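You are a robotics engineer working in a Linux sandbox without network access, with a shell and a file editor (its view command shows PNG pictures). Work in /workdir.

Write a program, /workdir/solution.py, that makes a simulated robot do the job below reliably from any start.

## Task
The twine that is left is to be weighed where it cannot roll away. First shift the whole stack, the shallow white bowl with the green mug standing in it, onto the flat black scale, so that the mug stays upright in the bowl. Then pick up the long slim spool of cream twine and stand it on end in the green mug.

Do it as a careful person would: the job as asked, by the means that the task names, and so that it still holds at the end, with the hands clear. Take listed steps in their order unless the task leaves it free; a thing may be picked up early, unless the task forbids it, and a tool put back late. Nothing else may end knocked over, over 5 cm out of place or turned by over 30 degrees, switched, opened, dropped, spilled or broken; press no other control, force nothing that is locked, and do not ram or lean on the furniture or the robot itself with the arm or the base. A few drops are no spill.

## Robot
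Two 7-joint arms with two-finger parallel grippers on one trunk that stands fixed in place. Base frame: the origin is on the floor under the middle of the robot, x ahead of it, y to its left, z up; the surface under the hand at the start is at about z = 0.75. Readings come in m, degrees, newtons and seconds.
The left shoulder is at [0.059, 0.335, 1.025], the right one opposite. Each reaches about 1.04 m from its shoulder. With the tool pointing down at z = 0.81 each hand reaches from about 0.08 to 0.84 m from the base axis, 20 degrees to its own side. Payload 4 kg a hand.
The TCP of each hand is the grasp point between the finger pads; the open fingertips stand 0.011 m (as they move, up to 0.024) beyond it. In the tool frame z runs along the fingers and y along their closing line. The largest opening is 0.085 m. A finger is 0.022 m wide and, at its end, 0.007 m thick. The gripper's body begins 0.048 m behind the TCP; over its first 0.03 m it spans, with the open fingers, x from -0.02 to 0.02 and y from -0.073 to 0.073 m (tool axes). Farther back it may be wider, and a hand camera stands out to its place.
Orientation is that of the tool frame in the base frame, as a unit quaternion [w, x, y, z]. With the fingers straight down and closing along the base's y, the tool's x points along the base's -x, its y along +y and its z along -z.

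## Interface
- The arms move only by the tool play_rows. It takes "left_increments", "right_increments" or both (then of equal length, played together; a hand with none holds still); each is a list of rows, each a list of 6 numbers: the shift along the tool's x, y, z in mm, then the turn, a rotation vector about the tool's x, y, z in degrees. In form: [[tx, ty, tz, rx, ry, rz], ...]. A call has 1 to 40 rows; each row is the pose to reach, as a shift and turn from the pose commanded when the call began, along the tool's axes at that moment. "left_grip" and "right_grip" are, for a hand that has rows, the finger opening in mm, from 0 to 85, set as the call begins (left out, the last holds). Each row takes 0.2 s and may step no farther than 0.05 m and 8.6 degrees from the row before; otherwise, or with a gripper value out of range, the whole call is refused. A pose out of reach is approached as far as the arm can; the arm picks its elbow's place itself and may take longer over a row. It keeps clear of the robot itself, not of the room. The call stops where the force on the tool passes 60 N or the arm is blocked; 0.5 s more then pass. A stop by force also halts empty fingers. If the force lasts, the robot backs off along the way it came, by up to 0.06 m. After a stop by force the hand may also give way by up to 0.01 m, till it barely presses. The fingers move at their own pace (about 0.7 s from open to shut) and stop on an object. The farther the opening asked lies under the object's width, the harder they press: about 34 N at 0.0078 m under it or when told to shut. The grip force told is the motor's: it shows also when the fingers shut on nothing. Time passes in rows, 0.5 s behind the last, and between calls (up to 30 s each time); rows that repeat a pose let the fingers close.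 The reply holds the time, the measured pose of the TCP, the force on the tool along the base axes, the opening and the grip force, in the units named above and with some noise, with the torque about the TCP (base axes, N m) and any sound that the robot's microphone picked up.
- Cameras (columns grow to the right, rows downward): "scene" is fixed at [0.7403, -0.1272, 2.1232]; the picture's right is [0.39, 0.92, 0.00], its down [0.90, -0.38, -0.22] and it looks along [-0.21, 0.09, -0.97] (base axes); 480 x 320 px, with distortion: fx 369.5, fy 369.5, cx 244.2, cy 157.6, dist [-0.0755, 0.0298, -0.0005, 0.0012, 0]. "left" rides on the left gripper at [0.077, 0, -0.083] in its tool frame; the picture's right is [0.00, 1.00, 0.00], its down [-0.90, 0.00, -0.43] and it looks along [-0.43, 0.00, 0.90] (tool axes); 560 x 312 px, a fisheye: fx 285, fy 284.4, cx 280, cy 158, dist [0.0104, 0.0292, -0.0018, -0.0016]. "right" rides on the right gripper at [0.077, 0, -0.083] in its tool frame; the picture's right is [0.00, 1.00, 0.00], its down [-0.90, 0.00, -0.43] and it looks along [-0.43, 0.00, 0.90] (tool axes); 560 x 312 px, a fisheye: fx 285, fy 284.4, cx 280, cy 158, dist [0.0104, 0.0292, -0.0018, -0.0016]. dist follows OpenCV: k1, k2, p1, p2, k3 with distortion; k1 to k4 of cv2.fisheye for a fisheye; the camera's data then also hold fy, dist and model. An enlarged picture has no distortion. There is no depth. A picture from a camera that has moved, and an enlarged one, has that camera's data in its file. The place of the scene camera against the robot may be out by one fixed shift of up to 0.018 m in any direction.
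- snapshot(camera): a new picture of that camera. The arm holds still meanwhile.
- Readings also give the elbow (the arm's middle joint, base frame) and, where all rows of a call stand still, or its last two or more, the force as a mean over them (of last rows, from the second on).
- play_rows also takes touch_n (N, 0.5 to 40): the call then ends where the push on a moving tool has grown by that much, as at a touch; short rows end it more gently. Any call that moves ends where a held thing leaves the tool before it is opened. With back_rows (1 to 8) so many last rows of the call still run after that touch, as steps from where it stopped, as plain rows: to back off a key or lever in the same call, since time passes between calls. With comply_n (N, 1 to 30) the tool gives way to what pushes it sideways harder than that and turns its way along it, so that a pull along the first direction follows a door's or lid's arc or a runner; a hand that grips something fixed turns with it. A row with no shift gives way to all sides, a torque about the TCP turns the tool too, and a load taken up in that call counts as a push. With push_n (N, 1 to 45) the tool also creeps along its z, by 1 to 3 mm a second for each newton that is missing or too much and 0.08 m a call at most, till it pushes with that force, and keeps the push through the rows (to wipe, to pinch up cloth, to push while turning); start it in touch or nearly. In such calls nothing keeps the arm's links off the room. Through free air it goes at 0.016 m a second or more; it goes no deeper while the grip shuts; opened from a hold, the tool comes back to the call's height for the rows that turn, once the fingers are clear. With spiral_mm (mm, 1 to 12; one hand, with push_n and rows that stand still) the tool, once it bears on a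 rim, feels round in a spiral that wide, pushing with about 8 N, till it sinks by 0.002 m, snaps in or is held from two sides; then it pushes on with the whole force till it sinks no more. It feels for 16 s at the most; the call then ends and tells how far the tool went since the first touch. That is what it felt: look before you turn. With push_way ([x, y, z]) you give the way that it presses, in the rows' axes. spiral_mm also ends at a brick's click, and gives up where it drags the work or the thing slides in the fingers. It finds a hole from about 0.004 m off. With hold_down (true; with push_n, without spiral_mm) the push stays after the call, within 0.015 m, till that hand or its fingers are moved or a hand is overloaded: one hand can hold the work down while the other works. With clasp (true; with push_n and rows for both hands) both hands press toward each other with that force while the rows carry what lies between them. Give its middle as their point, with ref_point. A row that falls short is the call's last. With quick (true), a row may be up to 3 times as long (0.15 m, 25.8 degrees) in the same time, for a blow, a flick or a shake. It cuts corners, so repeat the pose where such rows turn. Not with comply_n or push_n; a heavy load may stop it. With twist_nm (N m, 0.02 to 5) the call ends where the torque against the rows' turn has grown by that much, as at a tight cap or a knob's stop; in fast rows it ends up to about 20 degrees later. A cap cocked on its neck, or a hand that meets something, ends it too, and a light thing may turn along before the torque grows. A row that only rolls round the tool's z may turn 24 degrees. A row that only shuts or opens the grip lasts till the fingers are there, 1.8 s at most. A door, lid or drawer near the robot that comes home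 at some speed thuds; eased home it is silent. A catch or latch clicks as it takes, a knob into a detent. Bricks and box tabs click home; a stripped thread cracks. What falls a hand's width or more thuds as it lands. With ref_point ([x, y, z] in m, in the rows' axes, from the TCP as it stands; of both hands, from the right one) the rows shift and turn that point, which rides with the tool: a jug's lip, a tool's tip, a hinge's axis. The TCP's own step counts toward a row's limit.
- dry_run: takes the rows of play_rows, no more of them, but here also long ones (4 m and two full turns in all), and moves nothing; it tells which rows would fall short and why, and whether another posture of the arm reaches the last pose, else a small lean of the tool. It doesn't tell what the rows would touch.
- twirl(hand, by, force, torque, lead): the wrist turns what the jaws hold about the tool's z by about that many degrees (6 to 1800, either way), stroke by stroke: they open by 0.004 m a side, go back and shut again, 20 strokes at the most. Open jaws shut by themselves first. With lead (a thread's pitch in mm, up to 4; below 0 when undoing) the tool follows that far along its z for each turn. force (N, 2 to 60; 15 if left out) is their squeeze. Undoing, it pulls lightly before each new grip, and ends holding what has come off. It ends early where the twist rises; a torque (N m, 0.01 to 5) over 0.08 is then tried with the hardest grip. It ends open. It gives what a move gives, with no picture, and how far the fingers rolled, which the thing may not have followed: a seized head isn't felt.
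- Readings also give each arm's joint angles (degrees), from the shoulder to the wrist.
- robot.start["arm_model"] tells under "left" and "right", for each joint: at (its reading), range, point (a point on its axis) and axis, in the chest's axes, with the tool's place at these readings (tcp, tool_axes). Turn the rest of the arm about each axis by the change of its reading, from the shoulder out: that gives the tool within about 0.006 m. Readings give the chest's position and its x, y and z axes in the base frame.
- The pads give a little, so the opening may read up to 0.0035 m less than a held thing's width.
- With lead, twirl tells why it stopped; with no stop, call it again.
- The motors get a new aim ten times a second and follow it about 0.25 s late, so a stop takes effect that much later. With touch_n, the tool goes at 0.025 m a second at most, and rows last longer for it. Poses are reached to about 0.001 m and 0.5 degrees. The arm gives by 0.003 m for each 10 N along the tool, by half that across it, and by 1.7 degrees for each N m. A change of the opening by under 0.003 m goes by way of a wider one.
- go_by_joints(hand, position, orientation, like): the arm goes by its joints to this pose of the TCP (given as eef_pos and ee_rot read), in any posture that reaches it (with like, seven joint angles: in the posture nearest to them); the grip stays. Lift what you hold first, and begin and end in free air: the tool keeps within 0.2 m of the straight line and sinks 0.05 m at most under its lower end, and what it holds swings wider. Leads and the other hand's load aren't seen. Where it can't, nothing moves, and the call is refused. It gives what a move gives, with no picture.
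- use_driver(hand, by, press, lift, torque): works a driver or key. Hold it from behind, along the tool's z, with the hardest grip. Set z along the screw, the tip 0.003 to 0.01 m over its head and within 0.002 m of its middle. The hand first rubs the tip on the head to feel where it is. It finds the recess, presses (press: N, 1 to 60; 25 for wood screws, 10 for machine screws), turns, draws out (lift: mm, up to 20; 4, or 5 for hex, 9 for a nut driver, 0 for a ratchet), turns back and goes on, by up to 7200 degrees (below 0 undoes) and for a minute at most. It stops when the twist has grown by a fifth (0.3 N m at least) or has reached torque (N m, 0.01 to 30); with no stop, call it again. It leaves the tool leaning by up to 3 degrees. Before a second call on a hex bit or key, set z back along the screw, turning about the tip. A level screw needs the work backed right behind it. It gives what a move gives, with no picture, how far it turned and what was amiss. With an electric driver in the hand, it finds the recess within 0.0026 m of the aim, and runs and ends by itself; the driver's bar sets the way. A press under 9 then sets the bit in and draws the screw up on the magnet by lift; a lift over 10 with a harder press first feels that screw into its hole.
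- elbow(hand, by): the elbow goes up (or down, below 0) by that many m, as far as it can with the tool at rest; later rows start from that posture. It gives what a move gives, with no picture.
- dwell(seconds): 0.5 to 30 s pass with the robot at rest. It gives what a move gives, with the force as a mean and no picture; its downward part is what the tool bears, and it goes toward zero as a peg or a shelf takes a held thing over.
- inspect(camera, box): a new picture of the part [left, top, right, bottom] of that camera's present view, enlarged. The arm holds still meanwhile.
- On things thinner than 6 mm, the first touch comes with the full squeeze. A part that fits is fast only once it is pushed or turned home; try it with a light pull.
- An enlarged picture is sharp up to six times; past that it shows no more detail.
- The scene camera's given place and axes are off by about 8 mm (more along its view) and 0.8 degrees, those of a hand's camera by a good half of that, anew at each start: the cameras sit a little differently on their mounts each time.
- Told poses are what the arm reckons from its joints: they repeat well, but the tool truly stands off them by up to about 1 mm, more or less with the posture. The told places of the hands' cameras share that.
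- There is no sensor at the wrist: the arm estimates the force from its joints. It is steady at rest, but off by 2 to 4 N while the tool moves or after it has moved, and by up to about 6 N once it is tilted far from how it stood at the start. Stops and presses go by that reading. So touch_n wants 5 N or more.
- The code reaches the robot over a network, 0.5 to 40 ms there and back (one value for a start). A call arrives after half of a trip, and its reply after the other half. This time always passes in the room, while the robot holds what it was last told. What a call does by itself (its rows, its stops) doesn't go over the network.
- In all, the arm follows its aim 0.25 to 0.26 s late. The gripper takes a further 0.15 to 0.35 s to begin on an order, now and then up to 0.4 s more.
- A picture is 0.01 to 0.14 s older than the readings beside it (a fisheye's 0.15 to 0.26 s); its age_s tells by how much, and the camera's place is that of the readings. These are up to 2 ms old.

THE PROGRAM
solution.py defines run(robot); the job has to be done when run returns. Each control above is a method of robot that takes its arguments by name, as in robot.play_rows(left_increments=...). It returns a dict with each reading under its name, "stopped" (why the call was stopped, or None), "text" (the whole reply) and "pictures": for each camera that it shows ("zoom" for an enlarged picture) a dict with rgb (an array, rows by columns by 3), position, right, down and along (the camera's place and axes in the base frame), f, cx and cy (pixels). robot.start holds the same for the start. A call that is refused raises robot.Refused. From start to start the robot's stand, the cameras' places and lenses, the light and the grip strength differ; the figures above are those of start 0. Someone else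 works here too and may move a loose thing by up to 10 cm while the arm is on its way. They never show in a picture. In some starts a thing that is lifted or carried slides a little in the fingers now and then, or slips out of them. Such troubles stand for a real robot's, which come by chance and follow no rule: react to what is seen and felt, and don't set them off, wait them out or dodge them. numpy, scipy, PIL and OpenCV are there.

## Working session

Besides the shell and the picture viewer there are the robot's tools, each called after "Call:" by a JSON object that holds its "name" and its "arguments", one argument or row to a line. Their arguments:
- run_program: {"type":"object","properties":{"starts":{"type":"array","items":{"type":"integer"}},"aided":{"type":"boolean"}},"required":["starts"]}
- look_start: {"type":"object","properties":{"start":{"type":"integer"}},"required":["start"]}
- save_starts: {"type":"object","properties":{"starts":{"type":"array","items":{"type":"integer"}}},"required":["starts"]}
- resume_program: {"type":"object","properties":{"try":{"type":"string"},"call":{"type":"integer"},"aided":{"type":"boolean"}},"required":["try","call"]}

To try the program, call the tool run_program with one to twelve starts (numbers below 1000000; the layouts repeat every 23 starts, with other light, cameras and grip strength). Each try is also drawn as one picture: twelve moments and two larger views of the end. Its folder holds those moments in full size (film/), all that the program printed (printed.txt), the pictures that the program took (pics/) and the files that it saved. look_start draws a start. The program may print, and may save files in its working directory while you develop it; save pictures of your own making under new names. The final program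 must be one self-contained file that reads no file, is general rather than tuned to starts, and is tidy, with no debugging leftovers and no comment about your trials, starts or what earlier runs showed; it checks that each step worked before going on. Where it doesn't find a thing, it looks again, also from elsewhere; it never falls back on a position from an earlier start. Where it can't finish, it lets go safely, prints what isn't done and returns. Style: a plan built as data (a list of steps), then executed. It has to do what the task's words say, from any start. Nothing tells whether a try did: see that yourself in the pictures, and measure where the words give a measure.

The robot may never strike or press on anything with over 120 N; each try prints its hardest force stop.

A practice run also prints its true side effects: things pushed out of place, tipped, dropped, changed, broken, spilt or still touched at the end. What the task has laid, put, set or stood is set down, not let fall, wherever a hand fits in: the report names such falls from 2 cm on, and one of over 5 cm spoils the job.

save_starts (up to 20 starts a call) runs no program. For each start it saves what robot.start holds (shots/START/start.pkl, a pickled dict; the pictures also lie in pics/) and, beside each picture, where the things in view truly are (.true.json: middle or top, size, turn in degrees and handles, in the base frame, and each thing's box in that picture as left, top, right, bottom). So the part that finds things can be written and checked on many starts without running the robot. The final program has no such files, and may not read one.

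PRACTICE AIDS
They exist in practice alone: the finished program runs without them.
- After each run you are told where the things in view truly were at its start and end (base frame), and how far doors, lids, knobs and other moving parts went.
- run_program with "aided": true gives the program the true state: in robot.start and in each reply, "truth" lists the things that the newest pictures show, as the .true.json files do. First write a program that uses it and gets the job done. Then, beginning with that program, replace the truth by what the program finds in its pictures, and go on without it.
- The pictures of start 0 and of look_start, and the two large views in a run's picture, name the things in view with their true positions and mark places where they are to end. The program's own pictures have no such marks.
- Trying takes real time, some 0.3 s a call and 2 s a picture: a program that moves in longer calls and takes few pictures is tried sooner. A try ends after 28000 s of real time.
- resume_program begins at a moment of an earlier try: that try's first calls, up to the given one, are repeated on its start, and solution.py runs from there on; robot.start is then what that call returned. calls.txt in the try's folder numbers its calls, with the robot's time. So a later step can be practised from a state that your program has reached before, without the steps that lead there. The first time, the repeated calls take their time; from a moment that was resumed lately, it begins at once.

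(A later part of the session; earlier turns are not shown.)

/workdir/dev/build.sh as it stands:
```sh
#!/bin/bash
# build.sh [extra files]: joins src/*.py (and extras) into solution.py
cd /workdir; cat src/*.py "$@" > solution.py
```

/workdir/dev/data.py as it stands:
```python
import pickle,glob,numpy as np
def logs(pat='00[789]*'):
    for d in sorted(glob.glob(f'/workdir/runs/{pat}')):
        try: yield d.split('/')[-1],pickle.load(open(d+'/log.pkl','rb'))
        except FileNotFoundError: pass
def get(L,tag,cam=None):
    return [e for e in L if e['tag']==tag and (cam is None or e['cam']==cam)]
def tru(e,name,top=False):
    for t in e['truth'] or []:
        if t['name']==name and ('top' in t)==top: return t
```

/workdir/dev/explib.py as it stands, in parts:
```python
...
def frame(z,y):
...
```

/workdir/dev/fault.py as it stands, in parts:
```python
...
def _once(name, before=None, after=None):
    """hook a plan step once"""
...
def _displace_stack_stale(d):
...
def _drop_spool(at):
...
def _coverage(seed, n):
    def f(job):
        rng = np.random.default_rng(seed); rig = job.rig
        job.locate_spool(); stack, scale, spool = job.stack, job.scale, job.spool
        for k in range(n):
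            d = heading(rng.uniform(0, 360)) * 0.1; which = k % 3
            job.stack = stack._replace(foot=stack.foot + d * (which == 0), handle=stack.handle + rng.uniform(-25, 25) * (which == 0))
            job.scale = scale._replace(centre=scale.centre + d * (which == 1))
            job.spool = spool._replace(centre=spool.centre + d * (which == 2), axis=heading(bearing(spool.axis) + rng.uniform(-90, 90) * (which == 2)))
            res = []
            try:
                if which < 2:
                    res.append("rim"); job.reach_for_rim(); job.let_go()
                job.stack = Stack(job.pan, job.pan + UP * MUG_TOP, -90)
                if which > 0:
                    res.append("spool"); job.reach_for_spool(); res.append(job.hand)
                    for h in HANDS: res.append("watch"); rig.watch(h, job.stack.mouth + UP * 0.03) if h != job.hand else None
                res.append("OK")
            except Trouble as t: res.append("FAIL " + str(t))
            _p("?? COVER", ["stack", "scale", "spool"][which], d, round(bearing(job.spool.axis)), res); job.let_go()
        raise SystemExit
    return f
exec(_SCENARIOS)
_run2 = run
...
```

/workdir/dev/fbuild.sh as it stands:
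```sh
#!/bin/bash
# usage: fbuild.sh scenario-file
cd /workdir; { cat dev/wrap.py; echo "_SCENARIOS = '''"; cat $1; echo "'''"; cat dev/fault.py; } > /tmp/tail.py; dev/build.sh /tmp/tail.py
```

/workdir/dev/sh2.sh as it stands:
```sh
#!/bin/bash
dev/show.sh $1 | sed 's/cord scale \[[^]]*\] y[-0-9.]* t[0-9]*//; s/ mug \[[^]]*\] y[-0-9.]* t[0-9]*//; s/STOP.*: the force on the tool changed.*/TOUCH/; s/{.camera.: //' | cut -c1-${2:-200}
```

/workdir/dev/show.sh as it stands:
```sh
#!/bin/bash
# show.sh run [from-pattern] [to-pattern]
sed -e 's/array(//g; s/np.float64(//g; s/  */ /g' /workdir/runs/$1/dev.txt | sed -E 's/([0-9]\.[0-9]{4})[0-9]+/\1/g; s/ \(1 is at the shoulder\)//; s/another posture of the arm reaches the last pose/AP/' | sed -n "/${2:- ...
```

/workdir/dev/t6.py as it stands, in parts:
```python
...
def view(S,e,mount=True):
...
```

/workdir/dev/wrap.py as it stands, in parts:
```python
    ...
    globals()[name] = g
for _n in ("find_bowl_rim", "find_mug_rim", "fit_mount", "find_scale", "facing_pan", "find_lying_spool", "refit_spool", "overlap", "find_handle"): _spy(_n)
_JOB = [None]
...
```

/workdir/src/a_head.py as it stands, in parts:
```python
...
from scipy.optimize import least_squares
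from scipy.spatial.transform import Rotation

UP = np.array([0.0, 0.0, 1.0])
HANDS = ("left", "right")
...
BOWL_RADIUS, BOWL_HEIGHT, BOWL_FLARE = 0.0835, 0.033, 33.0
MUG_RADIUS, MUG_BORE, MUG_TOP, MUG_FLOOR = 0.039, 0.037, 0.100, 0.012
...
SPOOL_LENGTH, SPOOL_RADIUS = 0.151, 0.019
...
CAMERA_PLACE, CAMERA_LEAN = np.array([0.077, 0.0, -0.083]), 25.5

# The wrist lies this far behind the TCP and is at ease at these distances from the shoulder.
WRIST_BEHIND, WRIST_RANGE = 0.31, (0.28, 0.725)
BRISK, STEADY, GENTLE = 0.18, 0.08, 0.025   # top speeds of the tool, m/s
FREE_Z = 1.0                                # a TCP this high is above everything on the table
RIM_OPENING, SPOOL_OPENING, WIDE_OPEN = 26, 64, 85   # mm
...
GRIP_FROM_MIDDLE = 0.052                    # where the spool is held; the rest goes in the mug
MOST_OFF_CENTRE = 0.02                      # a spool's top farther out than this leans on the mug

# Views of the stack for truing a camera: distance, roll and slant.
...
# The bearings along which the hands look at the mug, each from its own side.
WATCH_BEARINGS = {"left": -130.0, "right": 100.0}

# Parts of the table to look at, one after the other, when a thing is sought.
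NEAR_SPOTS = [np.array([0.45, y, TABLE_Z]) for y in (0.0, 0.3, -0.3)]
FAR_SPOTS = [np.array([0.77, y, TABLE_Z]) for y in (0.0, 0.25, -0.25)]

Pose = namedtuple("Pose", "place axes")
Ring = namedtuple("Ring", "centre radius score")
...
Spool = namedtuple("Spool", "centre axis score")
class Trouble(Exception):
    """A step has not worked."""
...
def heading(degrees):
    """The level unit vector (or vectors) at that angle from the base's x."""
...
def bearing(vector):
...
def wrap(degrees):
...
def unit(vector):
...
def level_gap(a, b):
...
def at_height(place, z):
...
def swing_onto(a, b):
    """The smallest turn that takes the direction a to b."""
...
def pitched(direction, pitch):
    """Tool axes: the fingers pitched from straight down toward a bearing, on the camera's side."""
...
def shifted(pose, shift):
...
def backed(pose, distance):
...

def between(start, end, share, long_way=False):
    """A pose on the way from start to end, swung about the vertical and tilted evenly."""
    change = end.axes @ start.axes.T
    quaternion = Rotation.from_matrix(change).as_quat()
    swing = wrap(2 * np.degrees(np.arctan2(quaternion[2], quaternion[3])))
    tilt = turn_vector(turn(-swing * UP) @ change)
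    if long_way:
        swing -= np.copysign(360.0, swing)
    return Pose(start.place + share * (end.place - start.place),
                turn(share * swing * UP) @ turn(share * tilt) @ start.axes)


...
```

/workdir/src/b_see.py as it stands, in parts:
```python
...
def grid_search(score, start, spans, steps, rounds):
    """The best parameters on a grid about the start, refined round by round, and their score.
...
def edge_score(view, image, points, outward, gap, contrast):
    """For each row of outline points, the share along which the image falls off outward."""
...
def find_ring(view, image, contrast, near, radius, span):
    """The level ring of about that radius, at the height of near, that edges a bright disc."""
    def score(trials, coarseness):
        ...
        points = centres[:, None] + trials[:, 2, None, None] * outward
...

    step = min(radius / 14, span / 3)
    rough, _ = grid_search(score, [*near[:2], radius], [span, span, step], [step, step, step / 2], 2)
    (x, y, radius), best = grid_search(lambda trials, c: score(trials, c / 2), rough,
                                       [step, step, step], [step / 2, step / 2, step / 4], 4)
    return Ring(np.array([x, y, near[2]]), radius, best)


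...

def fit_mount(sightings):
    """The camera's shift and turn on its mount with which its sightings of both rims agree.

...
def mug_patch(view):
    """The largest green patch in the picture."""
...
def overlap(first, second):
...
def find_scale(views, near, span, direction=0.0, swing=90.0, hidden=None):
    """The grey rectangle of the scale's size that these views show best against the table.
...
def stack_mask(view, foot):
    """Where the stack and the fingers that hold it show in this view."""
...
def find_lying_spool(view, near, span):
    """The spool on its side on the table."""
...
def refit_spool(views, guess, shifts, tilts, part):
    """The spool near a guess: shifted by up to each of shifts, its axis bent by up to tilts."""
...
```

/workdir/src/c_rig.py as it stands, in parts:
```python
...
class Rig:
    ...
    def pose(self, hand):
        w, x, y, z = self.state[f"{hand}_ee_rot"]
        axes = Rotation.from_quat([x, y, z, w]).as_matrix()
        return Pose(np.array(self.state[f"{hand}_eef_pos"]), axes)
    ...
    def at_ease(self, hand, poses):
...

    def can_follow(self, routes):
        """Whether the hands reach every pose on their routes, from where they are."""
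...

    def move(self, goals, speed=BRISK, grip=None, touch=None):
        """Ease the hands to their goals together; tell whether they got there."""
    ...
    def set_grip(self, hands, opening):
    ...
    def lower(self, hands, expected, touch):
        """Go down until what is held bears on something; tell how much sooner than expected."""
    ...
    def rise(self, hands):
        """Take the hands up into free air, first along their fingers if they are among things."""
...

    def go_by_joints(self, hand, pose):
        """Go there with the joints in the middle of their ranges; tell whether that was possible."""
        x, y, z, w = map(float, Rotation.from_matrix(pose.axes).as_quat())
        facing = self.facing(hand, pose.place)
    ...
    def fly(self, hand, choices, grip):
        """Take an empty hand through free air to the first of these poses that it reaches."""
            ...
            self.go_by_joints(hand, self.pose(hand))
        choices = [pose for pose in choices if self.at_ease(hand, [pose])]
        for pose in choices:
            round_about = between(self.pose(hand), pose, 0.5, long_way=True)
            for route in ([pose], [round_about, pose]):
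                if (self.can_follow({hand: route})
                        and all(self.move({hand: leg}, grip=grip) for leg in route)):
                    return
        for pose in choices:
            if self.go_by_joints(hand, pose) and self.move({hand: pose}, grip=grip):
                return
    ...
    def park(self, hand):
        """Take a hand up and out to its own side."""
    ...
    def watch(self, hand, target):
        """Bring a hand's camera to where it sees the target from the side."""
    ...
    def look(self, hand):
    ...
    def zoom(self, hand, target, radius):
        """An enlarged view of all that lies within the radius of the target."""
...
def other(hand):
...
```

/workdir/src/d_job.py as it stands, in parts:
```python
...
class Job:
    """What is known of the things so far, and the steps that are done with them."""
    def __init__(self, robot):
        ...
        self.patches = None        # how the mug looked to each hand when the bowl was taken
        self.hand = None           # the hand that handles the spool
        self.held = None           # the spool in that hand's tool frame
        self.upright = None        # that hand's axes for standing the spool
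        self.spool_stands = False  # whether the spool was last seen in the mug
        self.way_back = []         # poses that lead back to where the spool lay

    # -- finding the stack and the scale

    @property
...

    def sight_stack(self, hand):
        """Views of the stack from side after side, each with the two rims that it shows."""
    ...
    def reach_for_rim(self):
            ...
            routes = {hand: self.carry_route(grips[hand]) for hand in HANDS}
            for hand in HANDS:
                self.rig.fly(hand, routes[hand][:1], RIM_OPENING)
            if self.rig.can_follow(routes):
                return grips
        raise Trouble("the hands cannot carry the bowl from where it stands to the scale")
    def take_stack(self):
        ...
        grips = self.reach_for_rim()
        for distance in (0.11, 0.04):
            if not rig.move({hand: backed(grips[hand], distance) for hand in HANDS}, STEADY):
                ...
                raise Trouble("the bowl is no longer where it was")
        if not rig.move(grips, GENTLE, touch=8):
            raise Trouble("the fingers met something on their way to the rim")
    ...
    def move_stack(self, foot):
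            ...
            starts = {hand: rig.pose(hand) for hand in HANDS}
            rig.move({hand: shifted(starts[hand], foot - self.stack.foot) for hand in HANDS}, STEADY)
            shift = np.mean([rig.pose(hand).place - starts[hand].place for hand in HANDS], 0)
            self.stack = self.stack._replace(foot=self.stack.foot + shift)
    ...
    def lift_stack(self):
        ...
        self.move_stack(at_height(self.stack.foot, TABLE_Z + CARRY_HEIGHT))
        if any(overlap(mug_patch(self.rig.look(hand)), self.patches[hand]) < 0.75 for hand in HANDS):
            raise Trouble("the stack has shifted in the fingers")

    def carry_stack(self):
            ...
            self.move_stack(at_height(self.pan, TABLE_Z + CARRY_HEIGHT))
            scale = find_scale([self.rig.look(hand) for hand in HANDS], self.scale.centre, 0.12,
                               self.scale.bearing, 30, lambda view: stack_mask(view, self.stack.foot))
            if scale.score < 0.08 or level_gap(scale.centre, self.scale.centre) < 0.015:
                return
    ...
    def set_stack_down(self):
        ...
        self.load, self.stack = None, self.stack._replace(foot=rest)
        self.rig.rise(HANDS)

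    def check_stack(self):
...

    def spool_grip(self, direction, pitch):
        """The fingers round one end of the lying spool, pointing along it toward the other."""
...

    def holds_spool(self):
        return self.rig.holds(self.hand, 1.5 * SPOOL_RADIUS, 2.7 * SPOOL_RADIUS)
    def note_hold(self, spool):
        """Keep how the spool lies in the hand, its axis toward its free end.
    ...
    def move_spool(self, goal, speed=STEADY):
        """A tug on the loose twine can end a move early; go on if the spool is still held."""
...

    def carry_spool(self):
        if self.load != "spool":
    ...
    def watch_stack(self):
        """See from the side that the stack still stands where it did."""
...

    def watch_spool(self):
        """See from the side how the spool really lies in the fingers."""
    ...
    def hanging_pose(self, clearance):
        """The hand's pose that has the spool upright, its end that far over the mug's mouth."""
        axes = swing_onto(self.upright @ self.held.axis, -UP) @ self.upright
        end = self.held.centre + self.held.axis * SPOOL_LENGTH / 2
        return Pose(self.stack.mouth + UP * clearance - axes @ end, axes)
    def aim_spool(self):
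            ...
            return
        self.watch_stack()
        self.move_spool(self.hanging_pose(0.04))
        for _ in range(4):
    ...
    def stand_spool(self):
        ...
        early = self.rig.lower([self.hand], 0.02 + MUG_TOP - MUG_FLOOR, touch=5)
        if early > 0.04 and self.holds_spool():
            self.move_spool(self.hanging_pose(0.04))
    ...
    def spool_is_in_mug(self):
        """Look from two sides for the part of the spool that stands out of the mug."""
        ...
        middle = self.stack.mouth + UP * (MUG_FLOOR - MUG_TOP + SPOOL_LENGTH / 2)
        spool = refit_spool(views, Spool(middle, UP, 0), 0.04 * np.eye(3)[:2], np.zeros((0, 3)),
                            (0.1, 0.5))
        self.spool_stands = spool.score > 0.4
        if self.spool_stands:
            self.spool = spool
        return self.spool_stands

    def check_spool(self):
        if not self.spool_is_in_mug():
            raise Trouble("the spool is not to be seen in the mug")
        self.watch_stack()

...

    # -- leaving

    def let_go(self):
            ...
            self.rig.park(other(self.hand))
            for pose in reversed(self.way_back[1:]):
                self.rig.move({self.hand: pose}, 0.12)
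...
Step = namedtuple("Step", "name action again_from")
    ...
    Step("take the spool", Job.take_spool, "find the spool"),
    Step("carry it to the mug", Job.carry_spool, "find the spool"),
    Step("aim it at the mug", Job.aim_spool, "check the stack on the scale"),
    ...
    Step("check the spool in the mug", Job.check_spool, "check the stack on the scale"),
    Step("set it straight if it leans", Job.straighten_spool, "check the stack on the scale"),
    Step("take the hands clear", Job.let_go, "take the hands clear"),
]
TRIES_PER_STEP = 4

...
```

View /workdir/dev/g.png

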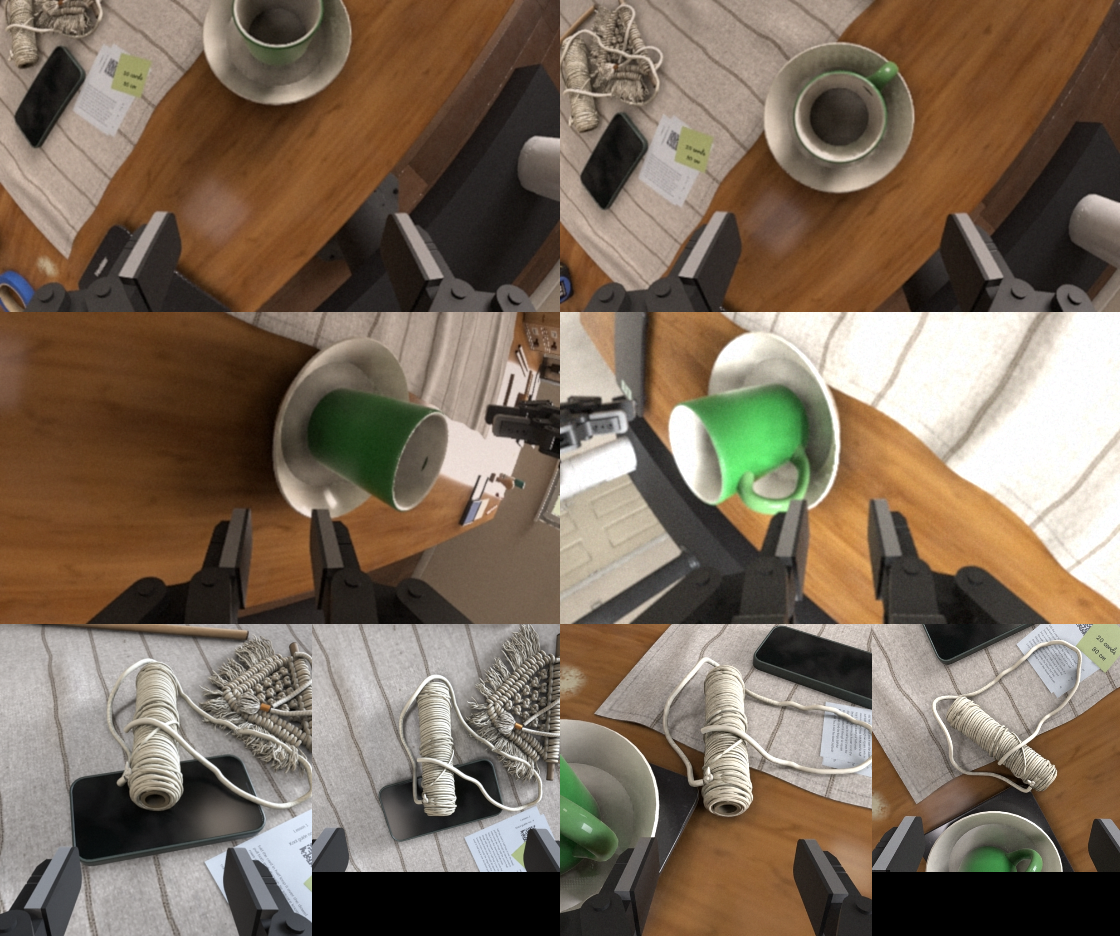

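```bash
cd /workdir; for s in 2 5; do echo "### $s"; dev/show.sh 013_start$s | sed -n '/DROP\|FAULT/,$p' | grep -v "^ dry" | sed 's/bead dish[^t]*t[0-9]*//; s/ q\[[^]]*\]//g; s/cord scale \[.*//; s/STOP.*: the force on the tool changed.*/TOUCH/; s/{.camera.: //; s/, .box.*}//; s/Spool(centre=//' | sed -n '/== aim\|FAULT before stand/,$p' | grep -v "^ play.* r \[\|find_bowl\|^ go_b" | cut -c1-130 | head -$([ $s = 2 ] && echo 48 || echo 26); done
```

```text
### 2
== aim it at the mug
 PIC 30 'right'}  twine spool [0.533, 0.121, 0.98] y0.0 t180 mug [0.419, 0.164, 0.82] y-92.0 t0 
 play 239.1 l [0.4252, 0.1863, 1.0359] w0.0367 F[-0.9, -1.2, -1.3] 
 PIC 31 'right'  twine spool [0.421, 0.182, 0.98] y0.0 t180 mug [0.419, 0.164, 0.82] y-92.0 t0 
 refit_spool [0.4247, 0.1861, 0.9815]), axis=[-0.0376, -0.0327, -0.9988]), score=0.8841)
 play 240.4 l [0.4195, 0.1813, 1.0183] w0.0367 F[1.7, -0.3, -1.1] 
== stand it in the mug
 play 247.1 l [0.419, 0.1801, 0.914] w0.0367 F[-0.3, -1.3, 0.8] TOUCH
 play 249.4 l [0.4201, 0.1813, 0.9141] w0.072 F[0.7, -1.3, -0.3] 
 play 252.1 l [0.4602, 0.2214, 0.9958] w0.072 F[-0.5, -2.1, -1.7] 
== check the spool in the mug
 play 254.9 l [0.5383, 0.3232, 1.0862] w0.0851 F[-1.2, -1.0, -2.1] 
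 PIC 32 'left'  twine spool [0.408, 0.174, 0.856] y1.0 t171 mug [0.419, 0.164, 0.82] y-92.0 t0 
 PIC 33 'right'  twine spool [0.408, 0.174, 0.856] y1.0 t171 mug [0.419, 0.164, 0.82] y-92.0 t0 
 refit_spool [0.4034, 0.1722, 0.8555]), axis=[0., 0., 1.]), score=0.8854)
 PIC 34 'right'}  twine spool [0.408, 0.174, 0.856] y1.0 t171 mug [0.419, 0.164, 0.82] y-92.0 t0 
== set it straight if it leans
 play 258.5 l [0.4559, 0.225, 1.0015] w0.072 F[1.1, -0.6, -0.2] 
 play 266.4 l [0.4028, 0.172, 0.9073] w0.072 F[0.2, -1.3, -0.3] 
 play 268.9 l [0.4033, 0.1715, 0.9076] w0.0367 F[0.4, -1.1, -0.2] 
 play 272.2 l [0.4204, 0.1818, 1.0363] w0.0367 F[-0.7, -1.3, -3.3] 
 PIC 35 'right'}  twine spool [0.425, 0.186, 0.984] y-2.0 t171 mug [0.419, 0.165, 0.82] y-92.0 t0 
 play 273.6 l [0.4205, 0.1819, 1.0348] w0.0367 F[-0.2, -1.4, -1.8] 
 PIC 36 'right'  twine spool [0.425, 0.186, 0.983] y-2.0 t171 mug [0.419, 0.165, 0.82] y-92.0 t0 
 refit_spool [0.4275, 0.189 , 0.9873]), axis=[ 0.0783, 0.0801, -0.9937]), score=0.7686)
 play 274.9 l [0.4173, 0.1789, 1.0126] w0.0367 F[-0.5, -1.4, -0.5] 
 PIC 37 'right'  twine spool [0.417, 0.179, 0.96] y-1.0 t177 mug [0.419, 0.165, 0.82] y-92.0 t0 
 refit_spool [0.4199, 0.1813, 0.965 ]), axis=[ 0.037 , 0.0333, -0.9988]), score=0.8217)
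 play 276.3 l [0.4204, 0.1819, 1.0108] w0.0367 F[-1.9, -1.4, -1.0] 
 play 282.6 l [0.4196, 0.1813, 0.9121] w0.0367 F[0.1, -0.1, 0.2] TOUCH
 play 283.8 l [0.4202, 0.182, 0.9118] w0.0367 F[-1.0, -0.2, 1.7] TOUCH
 play 285.9 l [0.4203, 0.1821, 0.9117] w0.072 F[-0.9, -0.9, -0.8] 
 play 288.6 l [0.4726, 0.2343, 0.9792] w0.072 F[-1.7, -1.7, -1.4] 
 play 289.9 l [0.473, 0.2341, 0.9996] w0.072 F[-0.7, -1.6, -2.9] 
 play 291.9 l [0.539, 0.323, 1.0863] w0.0848 F[-0.1, -0.7, -0.2] 
 PIC 38 'left'  twine spool [0.411, 0.171, 0.858] y3.0 t170 mug [0.419, 0.165, 0.82] y-92.0 t0 
 PIC 39 'right'  twine spool [0.411, 0.171, 0.858] y3.0 t170 mug [0.419, 0.165, 0.82] y-92.0 t0 
 refit_spool [0.4072, 0.1672, 0.8555]), axis=[0., 0., 1.]), score=0.9155)
 PIC 40 'right'}  twine spool [0.411, 0.171, 0.858] y3.0 t170 mug [0.419, 0.165, 0.82] y-92.0 t0 
 play 295.5 l [0.4582, 0.2195, 1.0015] w0.072 F[0.9, 0.1, -0.7] 
 play 303.4 l [0.4076, 0.1678, 0.9076] w0.072 F[0.2, -0.8, -0.3] 
 play 305.9 l [0.4077, 0.1676, 0.9078] w0.0372 F[0.3, -0.6, -0.9] 
 play 309.2 l [0.4214, 0.1824, 1.0354] w0.0372 F[-0.8, -2.0, -2.3] 
 PIC 41 'right'}  twine spool [0.424, 0.186, 0.986] y3.0 t170 mug [0.419, 0.165, 0.82] y-92.0 t0 
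 play 310.6 l [0.421, 0.1835, 1.0362] w0.0372 F[-1.0, -2.0, -2.8] 
 PIC 42 'right'  twine spool [0.425, 0.187, 0.986] y3.0 t170 mug [0.419, 0.165, 0.82] y-92.0 t0 
 refit_spool [0.4275, 0.1896, 0.9892]), axis=[ 0.1116, 0.103 , -0.9884]), score=0.7723)
 play 312.0 l [0.4195, 0.1805, 1.0112] w0.0372 F[-0.3, -0.2, -1.0] 
### 5
?? FAULT before stand it in the mug
 play 184.1 l [0.4218, 0.1828, 0.9133] w0.0391 F[1.0, -0.2, -0.1] 
 play 186.6 l [0.4496, 0.1833, 0.9088] w0.0391 F[1.5, -1.3, 1.3] 
 play 189.0 l [0.4496, 0.1833, 0.9088] w0.072 F[3.0, -0.4, 1.3] 
 play 191.7 l [0.5172, 0.2277, 0.9674] w0.072 F[4.1, -0.7, 0.8] 
== stand it in the mug
== check the spool in the mug
 play 193.0 l [0.5169, 0.2285, 0.986] w0.072 F[4.2, -0.3, 0.7] 
 play 195.0 l [0.5365, 0.3201, 1.086] w0.0851 F[2.7, 0.4, 0.9] 
 PIC 27 'left'  twine spool [0.43, 0.18, 0.855] y25.0 t163 mug [0.423, 0.16, 0.82] y-89.0 t0 
 PIC 28 'right'  twine spool [0.43, 0.18, 0.855] y25.0 t163 mug [0.423, 0.16, 0.82] y-89.0 t0 
 refit_spool [0.4452, 0.1835, 0.8555]), axis=[0., 0., 1.]), score=0.8678)
 PIC 29 'right'}  twine spool [0.43, 0.18, 0.855] y25.0 t163 mug [0.423, 0.16, 0.82] y-89.0 t0 
== set it straight if it leans
 play 198.6 l [0.4977, 0.2358, 1.0021] w0.072 F[2.4, -0.5, 2.1] 
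 play 206.7 l [0.445, 0.1837, 0.9075] w0.072 F[3.3, 0.2, 2.9] 
 play 208.4 l [0.4442, 0.1848, 0.9098] w0.0405 F[3.1, 1.2, 4.3] STOP stopped in row 3 (left hand): the held thing left the tool; t
 play 211.8 l [0.4193, 0.1799, 1.0367] w0.038 F[4.6, 0.0, -1.3] 
 PIC 30 'right'}  twine spool [0.409, 0.168, 0.98] y29.0 t165 mug [0.418, 0.151, 0.82] y-87.0 t0 
 play 213.2 l [0.4194, 0.1801, 1.037] w0.038 F[3.8, -0.1, -0.8] 
 PIC 31 'right'  twine spool [0.408, 0.168, 0.98] y29.0 t165 mug [0.418, 0.151, 0.82] y-87.0 t0 
 refit_spool [0.4084, 0.1695, 0.9836]), axis=[-0.1841, -0.1766, -0.9669]), score=0.9626)
 play 214.8 l [0.4194, 0.1809, 1.0196] w0.038 F[1.2, -1.5, 0.6] 
 PIC 32 'right'  twine spool [0.419, 0.179, 0.96] y30.0 t180 mug [0.418, 0.151, 0.82] y-87.0 t0 
 refit_spool [0.418 , 0.179 , 0.9649]), axis=[ 0.0118, 0.0027, -0.9999]), score=0.9858)
 play 216.3 l [0.4204, 0.1811, 1.018] w0.038 F[2.1, -0.3, 0.0] 
```

```bash
cd /workdir; python - <<'E'
def sub(f,a,b):
    s=open(f).read(); assert s.count(a)==1,(f,a,s.count(a)); open(f,'w').write(s.replace(a,b))
sub('src/b_see.py','''def fit_mount(sightings):''','''def find_mug_wall(view, mouth, span):
    """The mug seen from the side: green between its two flanks and below its near rim."""
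    toward = bearing(view.place - mouth)
    flanks = np.repeat(heading(toward + np.array([-83.0, 83.0])), 10, 0)
    depths = np.tile(np.linspace(0.1, 0.6, 10), 2)[:, None] * MUG_TOP * UP
    lip = heading(toward + np.linspace(-65, 65, 14))
    points = np.vstack([flanks * MUG_RADIUS - depths, lip * MUG_BORE])
    outward = np.vstack([flanks, unit(UP - lip)])
    greenness = view.greenness()

    def score(trials, coarseness):
        centres = np.column_stack([trials, np.full(len(trials), mouth[2])])
        gap = max(0.006 * coarseness, 0.003)
        return edge_score(view, greenness, centres[:, None] + points, outward, gap, 0.15)

    centre, best = grid_search(score, mouth[:2], [span, span], [0.005, 0.005], 4)
    return Ring(at_height(centre, mouth[2]), MUG_RADIUS, best)


def fit_mount(sightings):''')
E
cat src/a_head.py src/b_see.py > dev/see.py
cat > dev/t8.py <<'E'
import sys; sys.path.insert(0,'/workdir/dev')
import numpy as np, see as S, collections
from data import *
from t6 import view
R=collections.defaultdict(list)
for name,L in logs('01[123]*'):
    for i,e in enumerate(L):
        if e['cam']=='zoom' or e['tag'] not in('take the bowl by its rim','aim it at the mug','check the spool in the mug'): continue
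        m=tru(e,'mug',True)
        if m is None or e['state'][e['hand']+'_width']<0.02: continue
        v=view(S,e)
        if e['tag'].startswith('take') and e['state'][e['hand']+'_width']>0.03: continue
        mouth=np.array(m['top']); mouth[2]+=0.088
        r=S.find_mug_wall(v,mouth+[0.002,-0.003,0],0.12)
        key=(e['tag'][:5],e['hand'],round(float(e['state'][e['hand']+'_eef_pos'][2]),1))
        R[key].append([*(1000*(r.centre-mouth)[:2]),r.score])
        if r.score<0.5 or S.level_gap(r.centre,mouth)>0.005: print(name,i,key,np.round(R[key][-1],2))
for k,v in R.items(): v=np.array(v); print(k,len(v),v.min(0).round(2),v.max(0).round(2))
E
python dev/t8.py | tail -30
```

```text
011_start11 30 ('check', 'right', 1.1) [-3.    5.12  0.81]
012_start26 13 ('take ', 'left', 0.8) [ 1.38 -4.88  0.97]
('take ', 'left', 0.9) 38 [-1.12 -2.37  0.87] [2.62 0.75 0.96]
('take ', 'right', 0.9) 36 [-4.25 -3.62  0.83] [2.62 2.   0.97]
('take ', 'left', 0.8) 33 [-2.38 -4.88  0.71] [2.   0.75 0.97]
('take ', 'right', 0.8) 33 [-4.25 -3.    0.91] [4.5  2.62 0.98]
('aim i', 'right', 1.1) 31 [-2.38 -3.    0.92] [2.62 3.25 0.98]
('check', 'right', 1.1) 30 [-3.   -1.75  0.73] [2.62 5.12 0.96]
```

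```bash
cd /workdir; mkdir -p dev/old012; cp src/*.py dev/old012/; python - <<'E'
def sub(f,a,b):
    s=open(f).read(); assert s.count(a)==1,(f,a,s.count(a)); open(f,'w').write(s.replace(a,b))
def span(f,a,b,new):
    s=open(f).read(); i=s.index(a); j=s.index(b,i); open(f,'w').write(s[:i]+new+s[j:])
A,B,C,D=('src/'+n for n in ('a_head.py','b_see.py','c_rig.py','d_job.py'))
sub(A,'''MOST_OFF_CENTRE = 0.02                      # a spool's top farther out than this leans on the mug
''','')
sub(A,'''from scipy.spatial.transform''','''from scipy.spatial.distance import cdist
from scipy.spatial.transform''')
sub(A,'''# The wrist lies this far''','''# Points on the outside of a hand with open fingers, in the tool frame.
HAND_OUTLINE = np.array([CAMERA_PLACE * 1.2] + [
    [0.0, side * half_width, -behind] for side in (-1, 0, 1) for half_width, behind
    in ((0.045, -0.01), (0.075, 0.04), (0.075, 0.09), (0.06, 0.15), (0.05, 0.22), (0.05, 0.3))])

# The wrist lies this far''')
sub(A,'''WATCH_BEARINGS = {"left": -130.0, "right": 100.0}
''','''WATCH_BEARINGS = {"left": -130.0, "right": 100.0}

# The bearings from the mug on which a hand may be when it stands the spool.
STANDING_BEARINGS = {"left": (45, 25, 60, 75, 0, -35), "right": (-40, -60, -80, -20)}
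''')
sub(A,'''def between(start''','''def outline(poses):
    """Points on the outside of a hand in each of these poses."""
    return np.concatenate([place + HAND_OUTLINE @ axes.T for place, axes in poses])


def between(start''')
span(C,'    def can_follow','    def move(','''    def path(self, hand, route):
        """Close-set poses along a route, from where the hand is."""
        shares = np.linspace(0, 1, min(12, 40 // len(route)) + 1)[1:]
        return [between(start, end, share)
                for start, end in zip([self.pose(hand), *route], route) for share in shares]

    def can_follow(self, routes):
        """Whether the hands reach every pose on their routes."""
        rows = self.rows({hand: self.path(hand, route) for hand, route in routes.items()})
        try:
            return "fall short" not in self.robot.dry_run(**rows)["text"]
        except self.robot.Refused:
            return False

    def keeps_apart(self, hand, poses):
        return cdist(outline(poses), outline([self.pose(other(hand))])).min() > 0.06

''')
span(C,'    def go_by_joints','        x, y, z, w','''    def go_by_joints(self, hand, pose):
        """Go there with the joints in the middle of their ranges; tell whether the arm could."""
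''')
span(C,'        choices = [pose for pose in choices if self.at_ease','                    return\n','''        choices = [pose for pose in choices
                   if self.at_ease(hand, [pose]) and self.keeps_apart(hand, [pose])]
        for pose in choices:
            round_about = between(self.pose(hand), pose, 0.5, long_way=True)
            for route in ([pose], [round_about, pose]):
                if (self.keeps_apart(hand, self.path(hand, route))
                        and self.can_follow({hand: route})
                        and all(self.move({hand: leg}, grip=grip) for leg in route)):
''')
span(D,'        self.hand = None  ','    # -- finding','''        self.hand = None           # the hand that handles the spool
        self.route = []            # that hand's poses, from its grip on the spool on
        self.passed = []           # those of them that it has been through
        self.blocked = []          # grips on the spool where the fingers met something
        self.held = None           # the spool in that hand's tool frame
        self.spool_stands = False  # whether the spool was last seen in the mug

''')
sub(D,'''    def sight_stack(self, hand):''','''    def watch_stack(self, hand):
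        """See from the side that the stack still stands where it did."""
        mug = find_mug_wall(self.rig.look(hand), self.stack.mouth, 0.12)
        if mug.score < 0.45 or level_gap(mug.centre, self.stack.mouth) > 0.011:
            raise Trouble("the stack is no longer where it was")

    def sight_stack(self, hand):''')
span(D,'        for distance in (0.11, 0.04):','        if not rig.move(grips, GENTLE','''        for distance, watcher in zip((0.11, 0.04), HANDS):
            if not rig.move({hand: backed(grips[hand], distance) for hand in HANDS}, STEADY):
                raise Trouble("the hands were stopped above the bowl")
            self.watch_stack(watcher)
''')
sub(D,'''            rig.move({hand: shifted(starts[hand], foot - self.stack.foot) for hand in HANDS}, STEADY)
''','''            goals = {hand: shifted(starts[hand], foot - self.stack.foot) for hand in HANDS}
            rig.move(goals, STEADY)
''')
sub(D,'''        if any(overlap(mug_patch(self.rig.look(hand)), self.patches[hand]) < 0.75 for hand in HANDS):
            raise Trouble("the stack has shifted in the fingers")
''','''        for hand in HANDS:
            if overlap(mug_patch(self.rig.look(hand)), self.patches[hand]) < 0.75:
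                raise Trouble("the stack has shifted in the fingers")
''')
sub(D,'''            scale = find_scale([self.rig.look(hand) for hand in HANDS], self.scale.centre, 0.12,
                               self.scale.bearing, 30, lambda view: stack_mask(view, self.stack.foot))
''','''            views = [self.rig.look(hand) for hand in HANDS]
            scale = find_scale(views, self.scale.centre, 0.12, self.scale.bearing, 30,
                               hidden=lambda view: stack_mask(view, self.stack.foot))
''')
span(D,'    def spool_grip(','    def holds_spool','''    def spool_grips(self, from_middle, pitches):
        """Each hand, pitch and grip for the lying spool, the fingers pointing along it."""
        for hand, pitch in itertools.product(HANDS, pitches):
            facing, along = self.rig.facing(hand, self.spool.centre), bearing(self.spool.axis)
            for direction in sorted((along, along + 180), key=lambda d: abs(wrap(d - facing))):
                place = self.spool.centre - heading(direction) * from_middle + UP * 0.006
                grip = Pose(place, pitched(direction, pitch))
                if self.is_free(grip):
                    yield hand, pitch, grip

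    def is_free(self, grip):
        """Whether the hand stays clear of the stack there, and has not been blocked there."""
        points = outline([grip, backed(grip, 0.06), backed(grip, 0.12)]) - self.stack.foot
        near_stack = (np.hypot(*points.T[:2]) < BOWL_RADIUS + 0.02) & (points.T[2] < MUG_TOP + 0.04)
        return not (near_stack.any() or any(level_gap(grip.place, tried.place) < 0.015
                                            and np.allclose(grip.axes, tried.axes, atol=0.1)
                                            for tried in self.blocked))

    def routes_to_mug(self):
        """Each hand and route that could do, from its grip till it has left the standing spool.

        The spool comes at the mug from the side, so that its loose twine stays outside.
        """
        over = self.stack.mouth + UP * (GRIP_FROM_MIDDLE + SPOOL_LENGTH / 2 + 0.04)
        for hand, pitch, grip in self.spool_grips(GRIP_FROM_MIDDLE, (52, 60)):
            aside = unit(at_height(grip.place - over, 0))
            high = Pose(at_height(grip.place - 0.05 * aside, over[2] - 0.02), grip.axes)
            for way in STANDING_BEARINGS[hand]:
                upright = Pose(over, pitched(way, pitch - 90))
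                standing = shifted(upright, -UP * (0.04 + MUG_TOP - MUG_FLOOR))
                yield hand, [grip, shifted(grip, UP * 0.06), high, shifted(upright, 0.13 * aside),
                             upright, standing, backed(standing, 0.1)]

    def routes_to_handy_place(self):
        """Each hand and route that lays the spool clear of the stack, pointing away from a hand."""
        away = at_height(self.spool.centre - self.stack.foot, 0)
        place = self.spool.centre + unit(away) * max(0.3 - np.linalg.norm(away), 0)
        for hand, pitch, grip in self.spool_grips(0.0, (0, 25, 45)):
            facing = self.rig.facing("left", place)
            for direction in (facing, facing + 180):
                laid = Pose(place + UP * 0.006, pitched(direction, pitch))
                yield hand, [grip, shifted(grip, UP * 0.05), shifted(laid, UP * 0.05), laid]

    def reach_for_spool(self, routes):
        """Bring a hand over the first route that it can follow; tell whether there is one."""
        rig = self.rig
        for hand, route in routes:
            ready = backed(route[0], 0.12)
            above = Pose(at_height(ready.place, FREE_Z), ready.axes)
            if rig.at_ease(hand, [above, ready, *route]):
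                rig.park(other(hand))
                rig.fly(hand, [above], SPOOL_OPENING)
                if rig.can_follow({hand: [ready, *route]}):
                    self.hand, self.route = hand, route
                    return True
        return False

    def grasp_spool(self):
        rig, hand, grip, spool = self.rig, self.hand, self.route[0], self.spool
        if not rig.move({hand: backed(grip, 0.12)}):
            raise Trouble("the hand was stopped above the spool")
        seen = find_lying_spool(rig.zoom(hand, spool.centre, 0.12), spool.centre, 0.03)
        if (seen.score < 0.5 or level_gap(seen.centre, spool.centre) > 0.012
                or abs(seen.axis @ spool.axis) < np.cos(np.radians(8))):
            raise Trouble("the spool is no longer where it was")
        if not (rig.move({hand: backed(grip, 0.05)}, STEADY)
                and rig.move({hand: grip}, GENTLE, touch=7)):
            # A spool that lies on something flat is held a little higher.
            if np.linalg.norm(rig.pose(hand).place - grip.place) > 0.014:
                self.blocked.append(grip)
                raise Trouble("the fingers met something on their way to the spool")
            rig.move({hand: shifted(rig.pose(hand), UP * 0.003)}, GENTLE)
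        rig.set_grip([hand], 0)
        if not self.holds_spool():
            self.blocked.append(grip)
            rig.set_grip([hand], SPOOL_OPENING)
            raise Trouble("the fingers have not caught the spool")
        self.load, self.passed = "spool", [grip]

    def take_spool(self):
        if self.spool_stands:
            return
        if not self.reach_for_spool(self.routes_to_mug()):
            self.lay_spool_handy()
            raise Trouble("the spool lay awkwardly and has been laid anew")
        self.grasp_spool()
        self.note_hold(self.spool)

    def lay_spool_handy(self):
        if not self.reach_for_spool(self.routes_to_handy_place()):
            raise Trouble("neither hand can take the spool where it lies")
        self.grasp_spool()
        self.follow_route(2)
        self.lay_spool_down(self.route[-1])
        self.spool = self.spool._replace(centre=self.route[-1].place)

    def lay_spool_down(self, laid):
        self.rig.lower([self.hand], self.rig.pose(self.hand).place[2] - laid.place[2], touch=5)
        self.rig.set_grip([self.hand], SPOOL_OPENING)
        self.load = None

''')
span(D,'    def carry_spool','    def watch_spool','''    def follow_route(self, legs):
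        for goal in self.route[1:legs + 1]:
            self.move_spool(goal, 0.12)
            self.passed.append(goal)

    def carry_spool(self):
        if self.load != "spool":
            return
        self.follow_route(3)
        self.rig.watch(other(self.hand), self.stack.mouth + UP * 0.03)

''')
sub(D,'''        axes = swing_onto(self.upright @ self.held.axis, -UP) @ self.upright
''','''        upright = self.route[-1].axes
        axes = swing_onto(upright @ self.held.axis, -UP) @ upright
''')
sub(D,'''        self.watch_stack()
        self.move_spool(self.hanging_pose(0.04))''','''        self.watch_stack(other(self.hand))
        self.move_spool(self.hanging_pose(0.04))''')
sub(D,'if early > 0.04 and','if early > 0.03 and')
span(D,'        spool = refit_spool(views, Spool(middle','    # -- leaving','''        spool = refit_spool(views, Spool(middle, UP, 0), 0.04 * np.eye(3)[:2], np.zeros((0, 3)),
                            (0.1, 0.5))
        self.spool_stands = spool.score > 0.4
        return self.spool_stands

    def check_spool(self):
        if not self.spool_is_in_mug():
            raise Trouble("the spool is not to be seen in the mug")
        self.watch_stack(other(self.hand))

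''')
span(D,'            for pose in reversed(self.way_back','        self.rig.rise(HANDS)\n        for hand','''            for pose in reversed(self.passed[1:]):
                self.rig.move({self.hand: pose}, 0.12)
            self.lay_spool_down(self.passed[0])
''')
sub(D,'''    Step("set it straight if it leans", Job.straighten_spool, "check the stack on the scale"),
''','')
sub(D,'''Job.carry_spool, "find the spool")''','''Job.carry_spool, "check the stack on the scale")''')
sub(D,'TRIES_PER_STEP = 4','TRIES_PER_STEP = 5')
E
sed -i 's/for _n in ("find_bowl_rim",/for _n in ("find_mug_wall", "find_bowl_rim",/' dev/wrap.py
dev/build.sh; python -m pyflakes solution.py 2>&1 | head; awk 'length>100{print FILENAME": "FNR}' src/*.py; grep -n "way_back\|self.upright" src/*.py; wc -l solution.py
```

```text
python3.13: No module named pyflakes
src/b_see.py: 86
1129 solution.py
```

```bash
cd /workdir; python - <<'E'
def sub(f,a,b):
    s=open(f).read(); assert s.count(a)==1,(f,a,s.count(a)); open(f,'w').write(s.replace(a,b))
sub('src/b_see.py','''    rough, _ = grid_search(score, [*near[:2], radius], [span, span, step], [step, step, step / 2], 2)
''','''    rough, _ = grid_search(score, [*near[:2], radius],
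                           [span, span, step], [step, step, step / 2], 2)
''')
sub('dev/fault.py','''res.append("spool"); job.reach_for_spool(); res.append(job.hand)
                    for h in HANDS: res.append("watch"); rig.watch(h, job.stack.mouth + UP * 0.03) if h != job.hand else None
''','''res.append("spool")
                    if not job.reach_for_spool(job.routes_to_mug()):
                        res.append("relay"); res.append(job.reach_for_spool(job.routes_to_handy_place())); raise Trouble("relay")
                    res.append(job.hand); res.append(all(rig.move({job.hand: g}) for g in job.route[2:4]))
                    rig.watch(other(job.hand), job.stack.mouth + UP * 0.03); res.append(rig.move({job.hand: job.route[4]}))
                    res.append(round(cdist(outline([rig.pose("left")]), outline([rig.pose("right")])).min(), 3))
                    for h in HANDS: rig.watch(h, job.stack.mouth + UP * 0.03)
''')
E
cat > dev/s2.py <<'E'
SCEN = {
0: lambda: _once("true the cameras", after=_displace_stack_stale((0.07, -0.07))),
1: lambda: _once("true the cameras", after=_displace_stack_stale((0.10, 0.0))),
3: lambda: _once("carry it to the mug", before=_drop_spool(1.6)),
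4: lambda: _once("carry it to the mug", before=_drop_spool(2.6)),
5: lambda: _once("carry it to the mug", before=_drop_spool(2.2)),
6: lambda: _once("carry it to the mug", before=_drop_spool(1.3)),
10: lambda: _once("find the scale", after=_coverage(1, 18)),
12: lambda: _once("find the scale", after=_coverage(2, 18)),
}
E
dev/fbuild.sh dev/s2.py; python -c "import ast;ast.parse(open('solution.py').read())"
```

```text
(no output)
```

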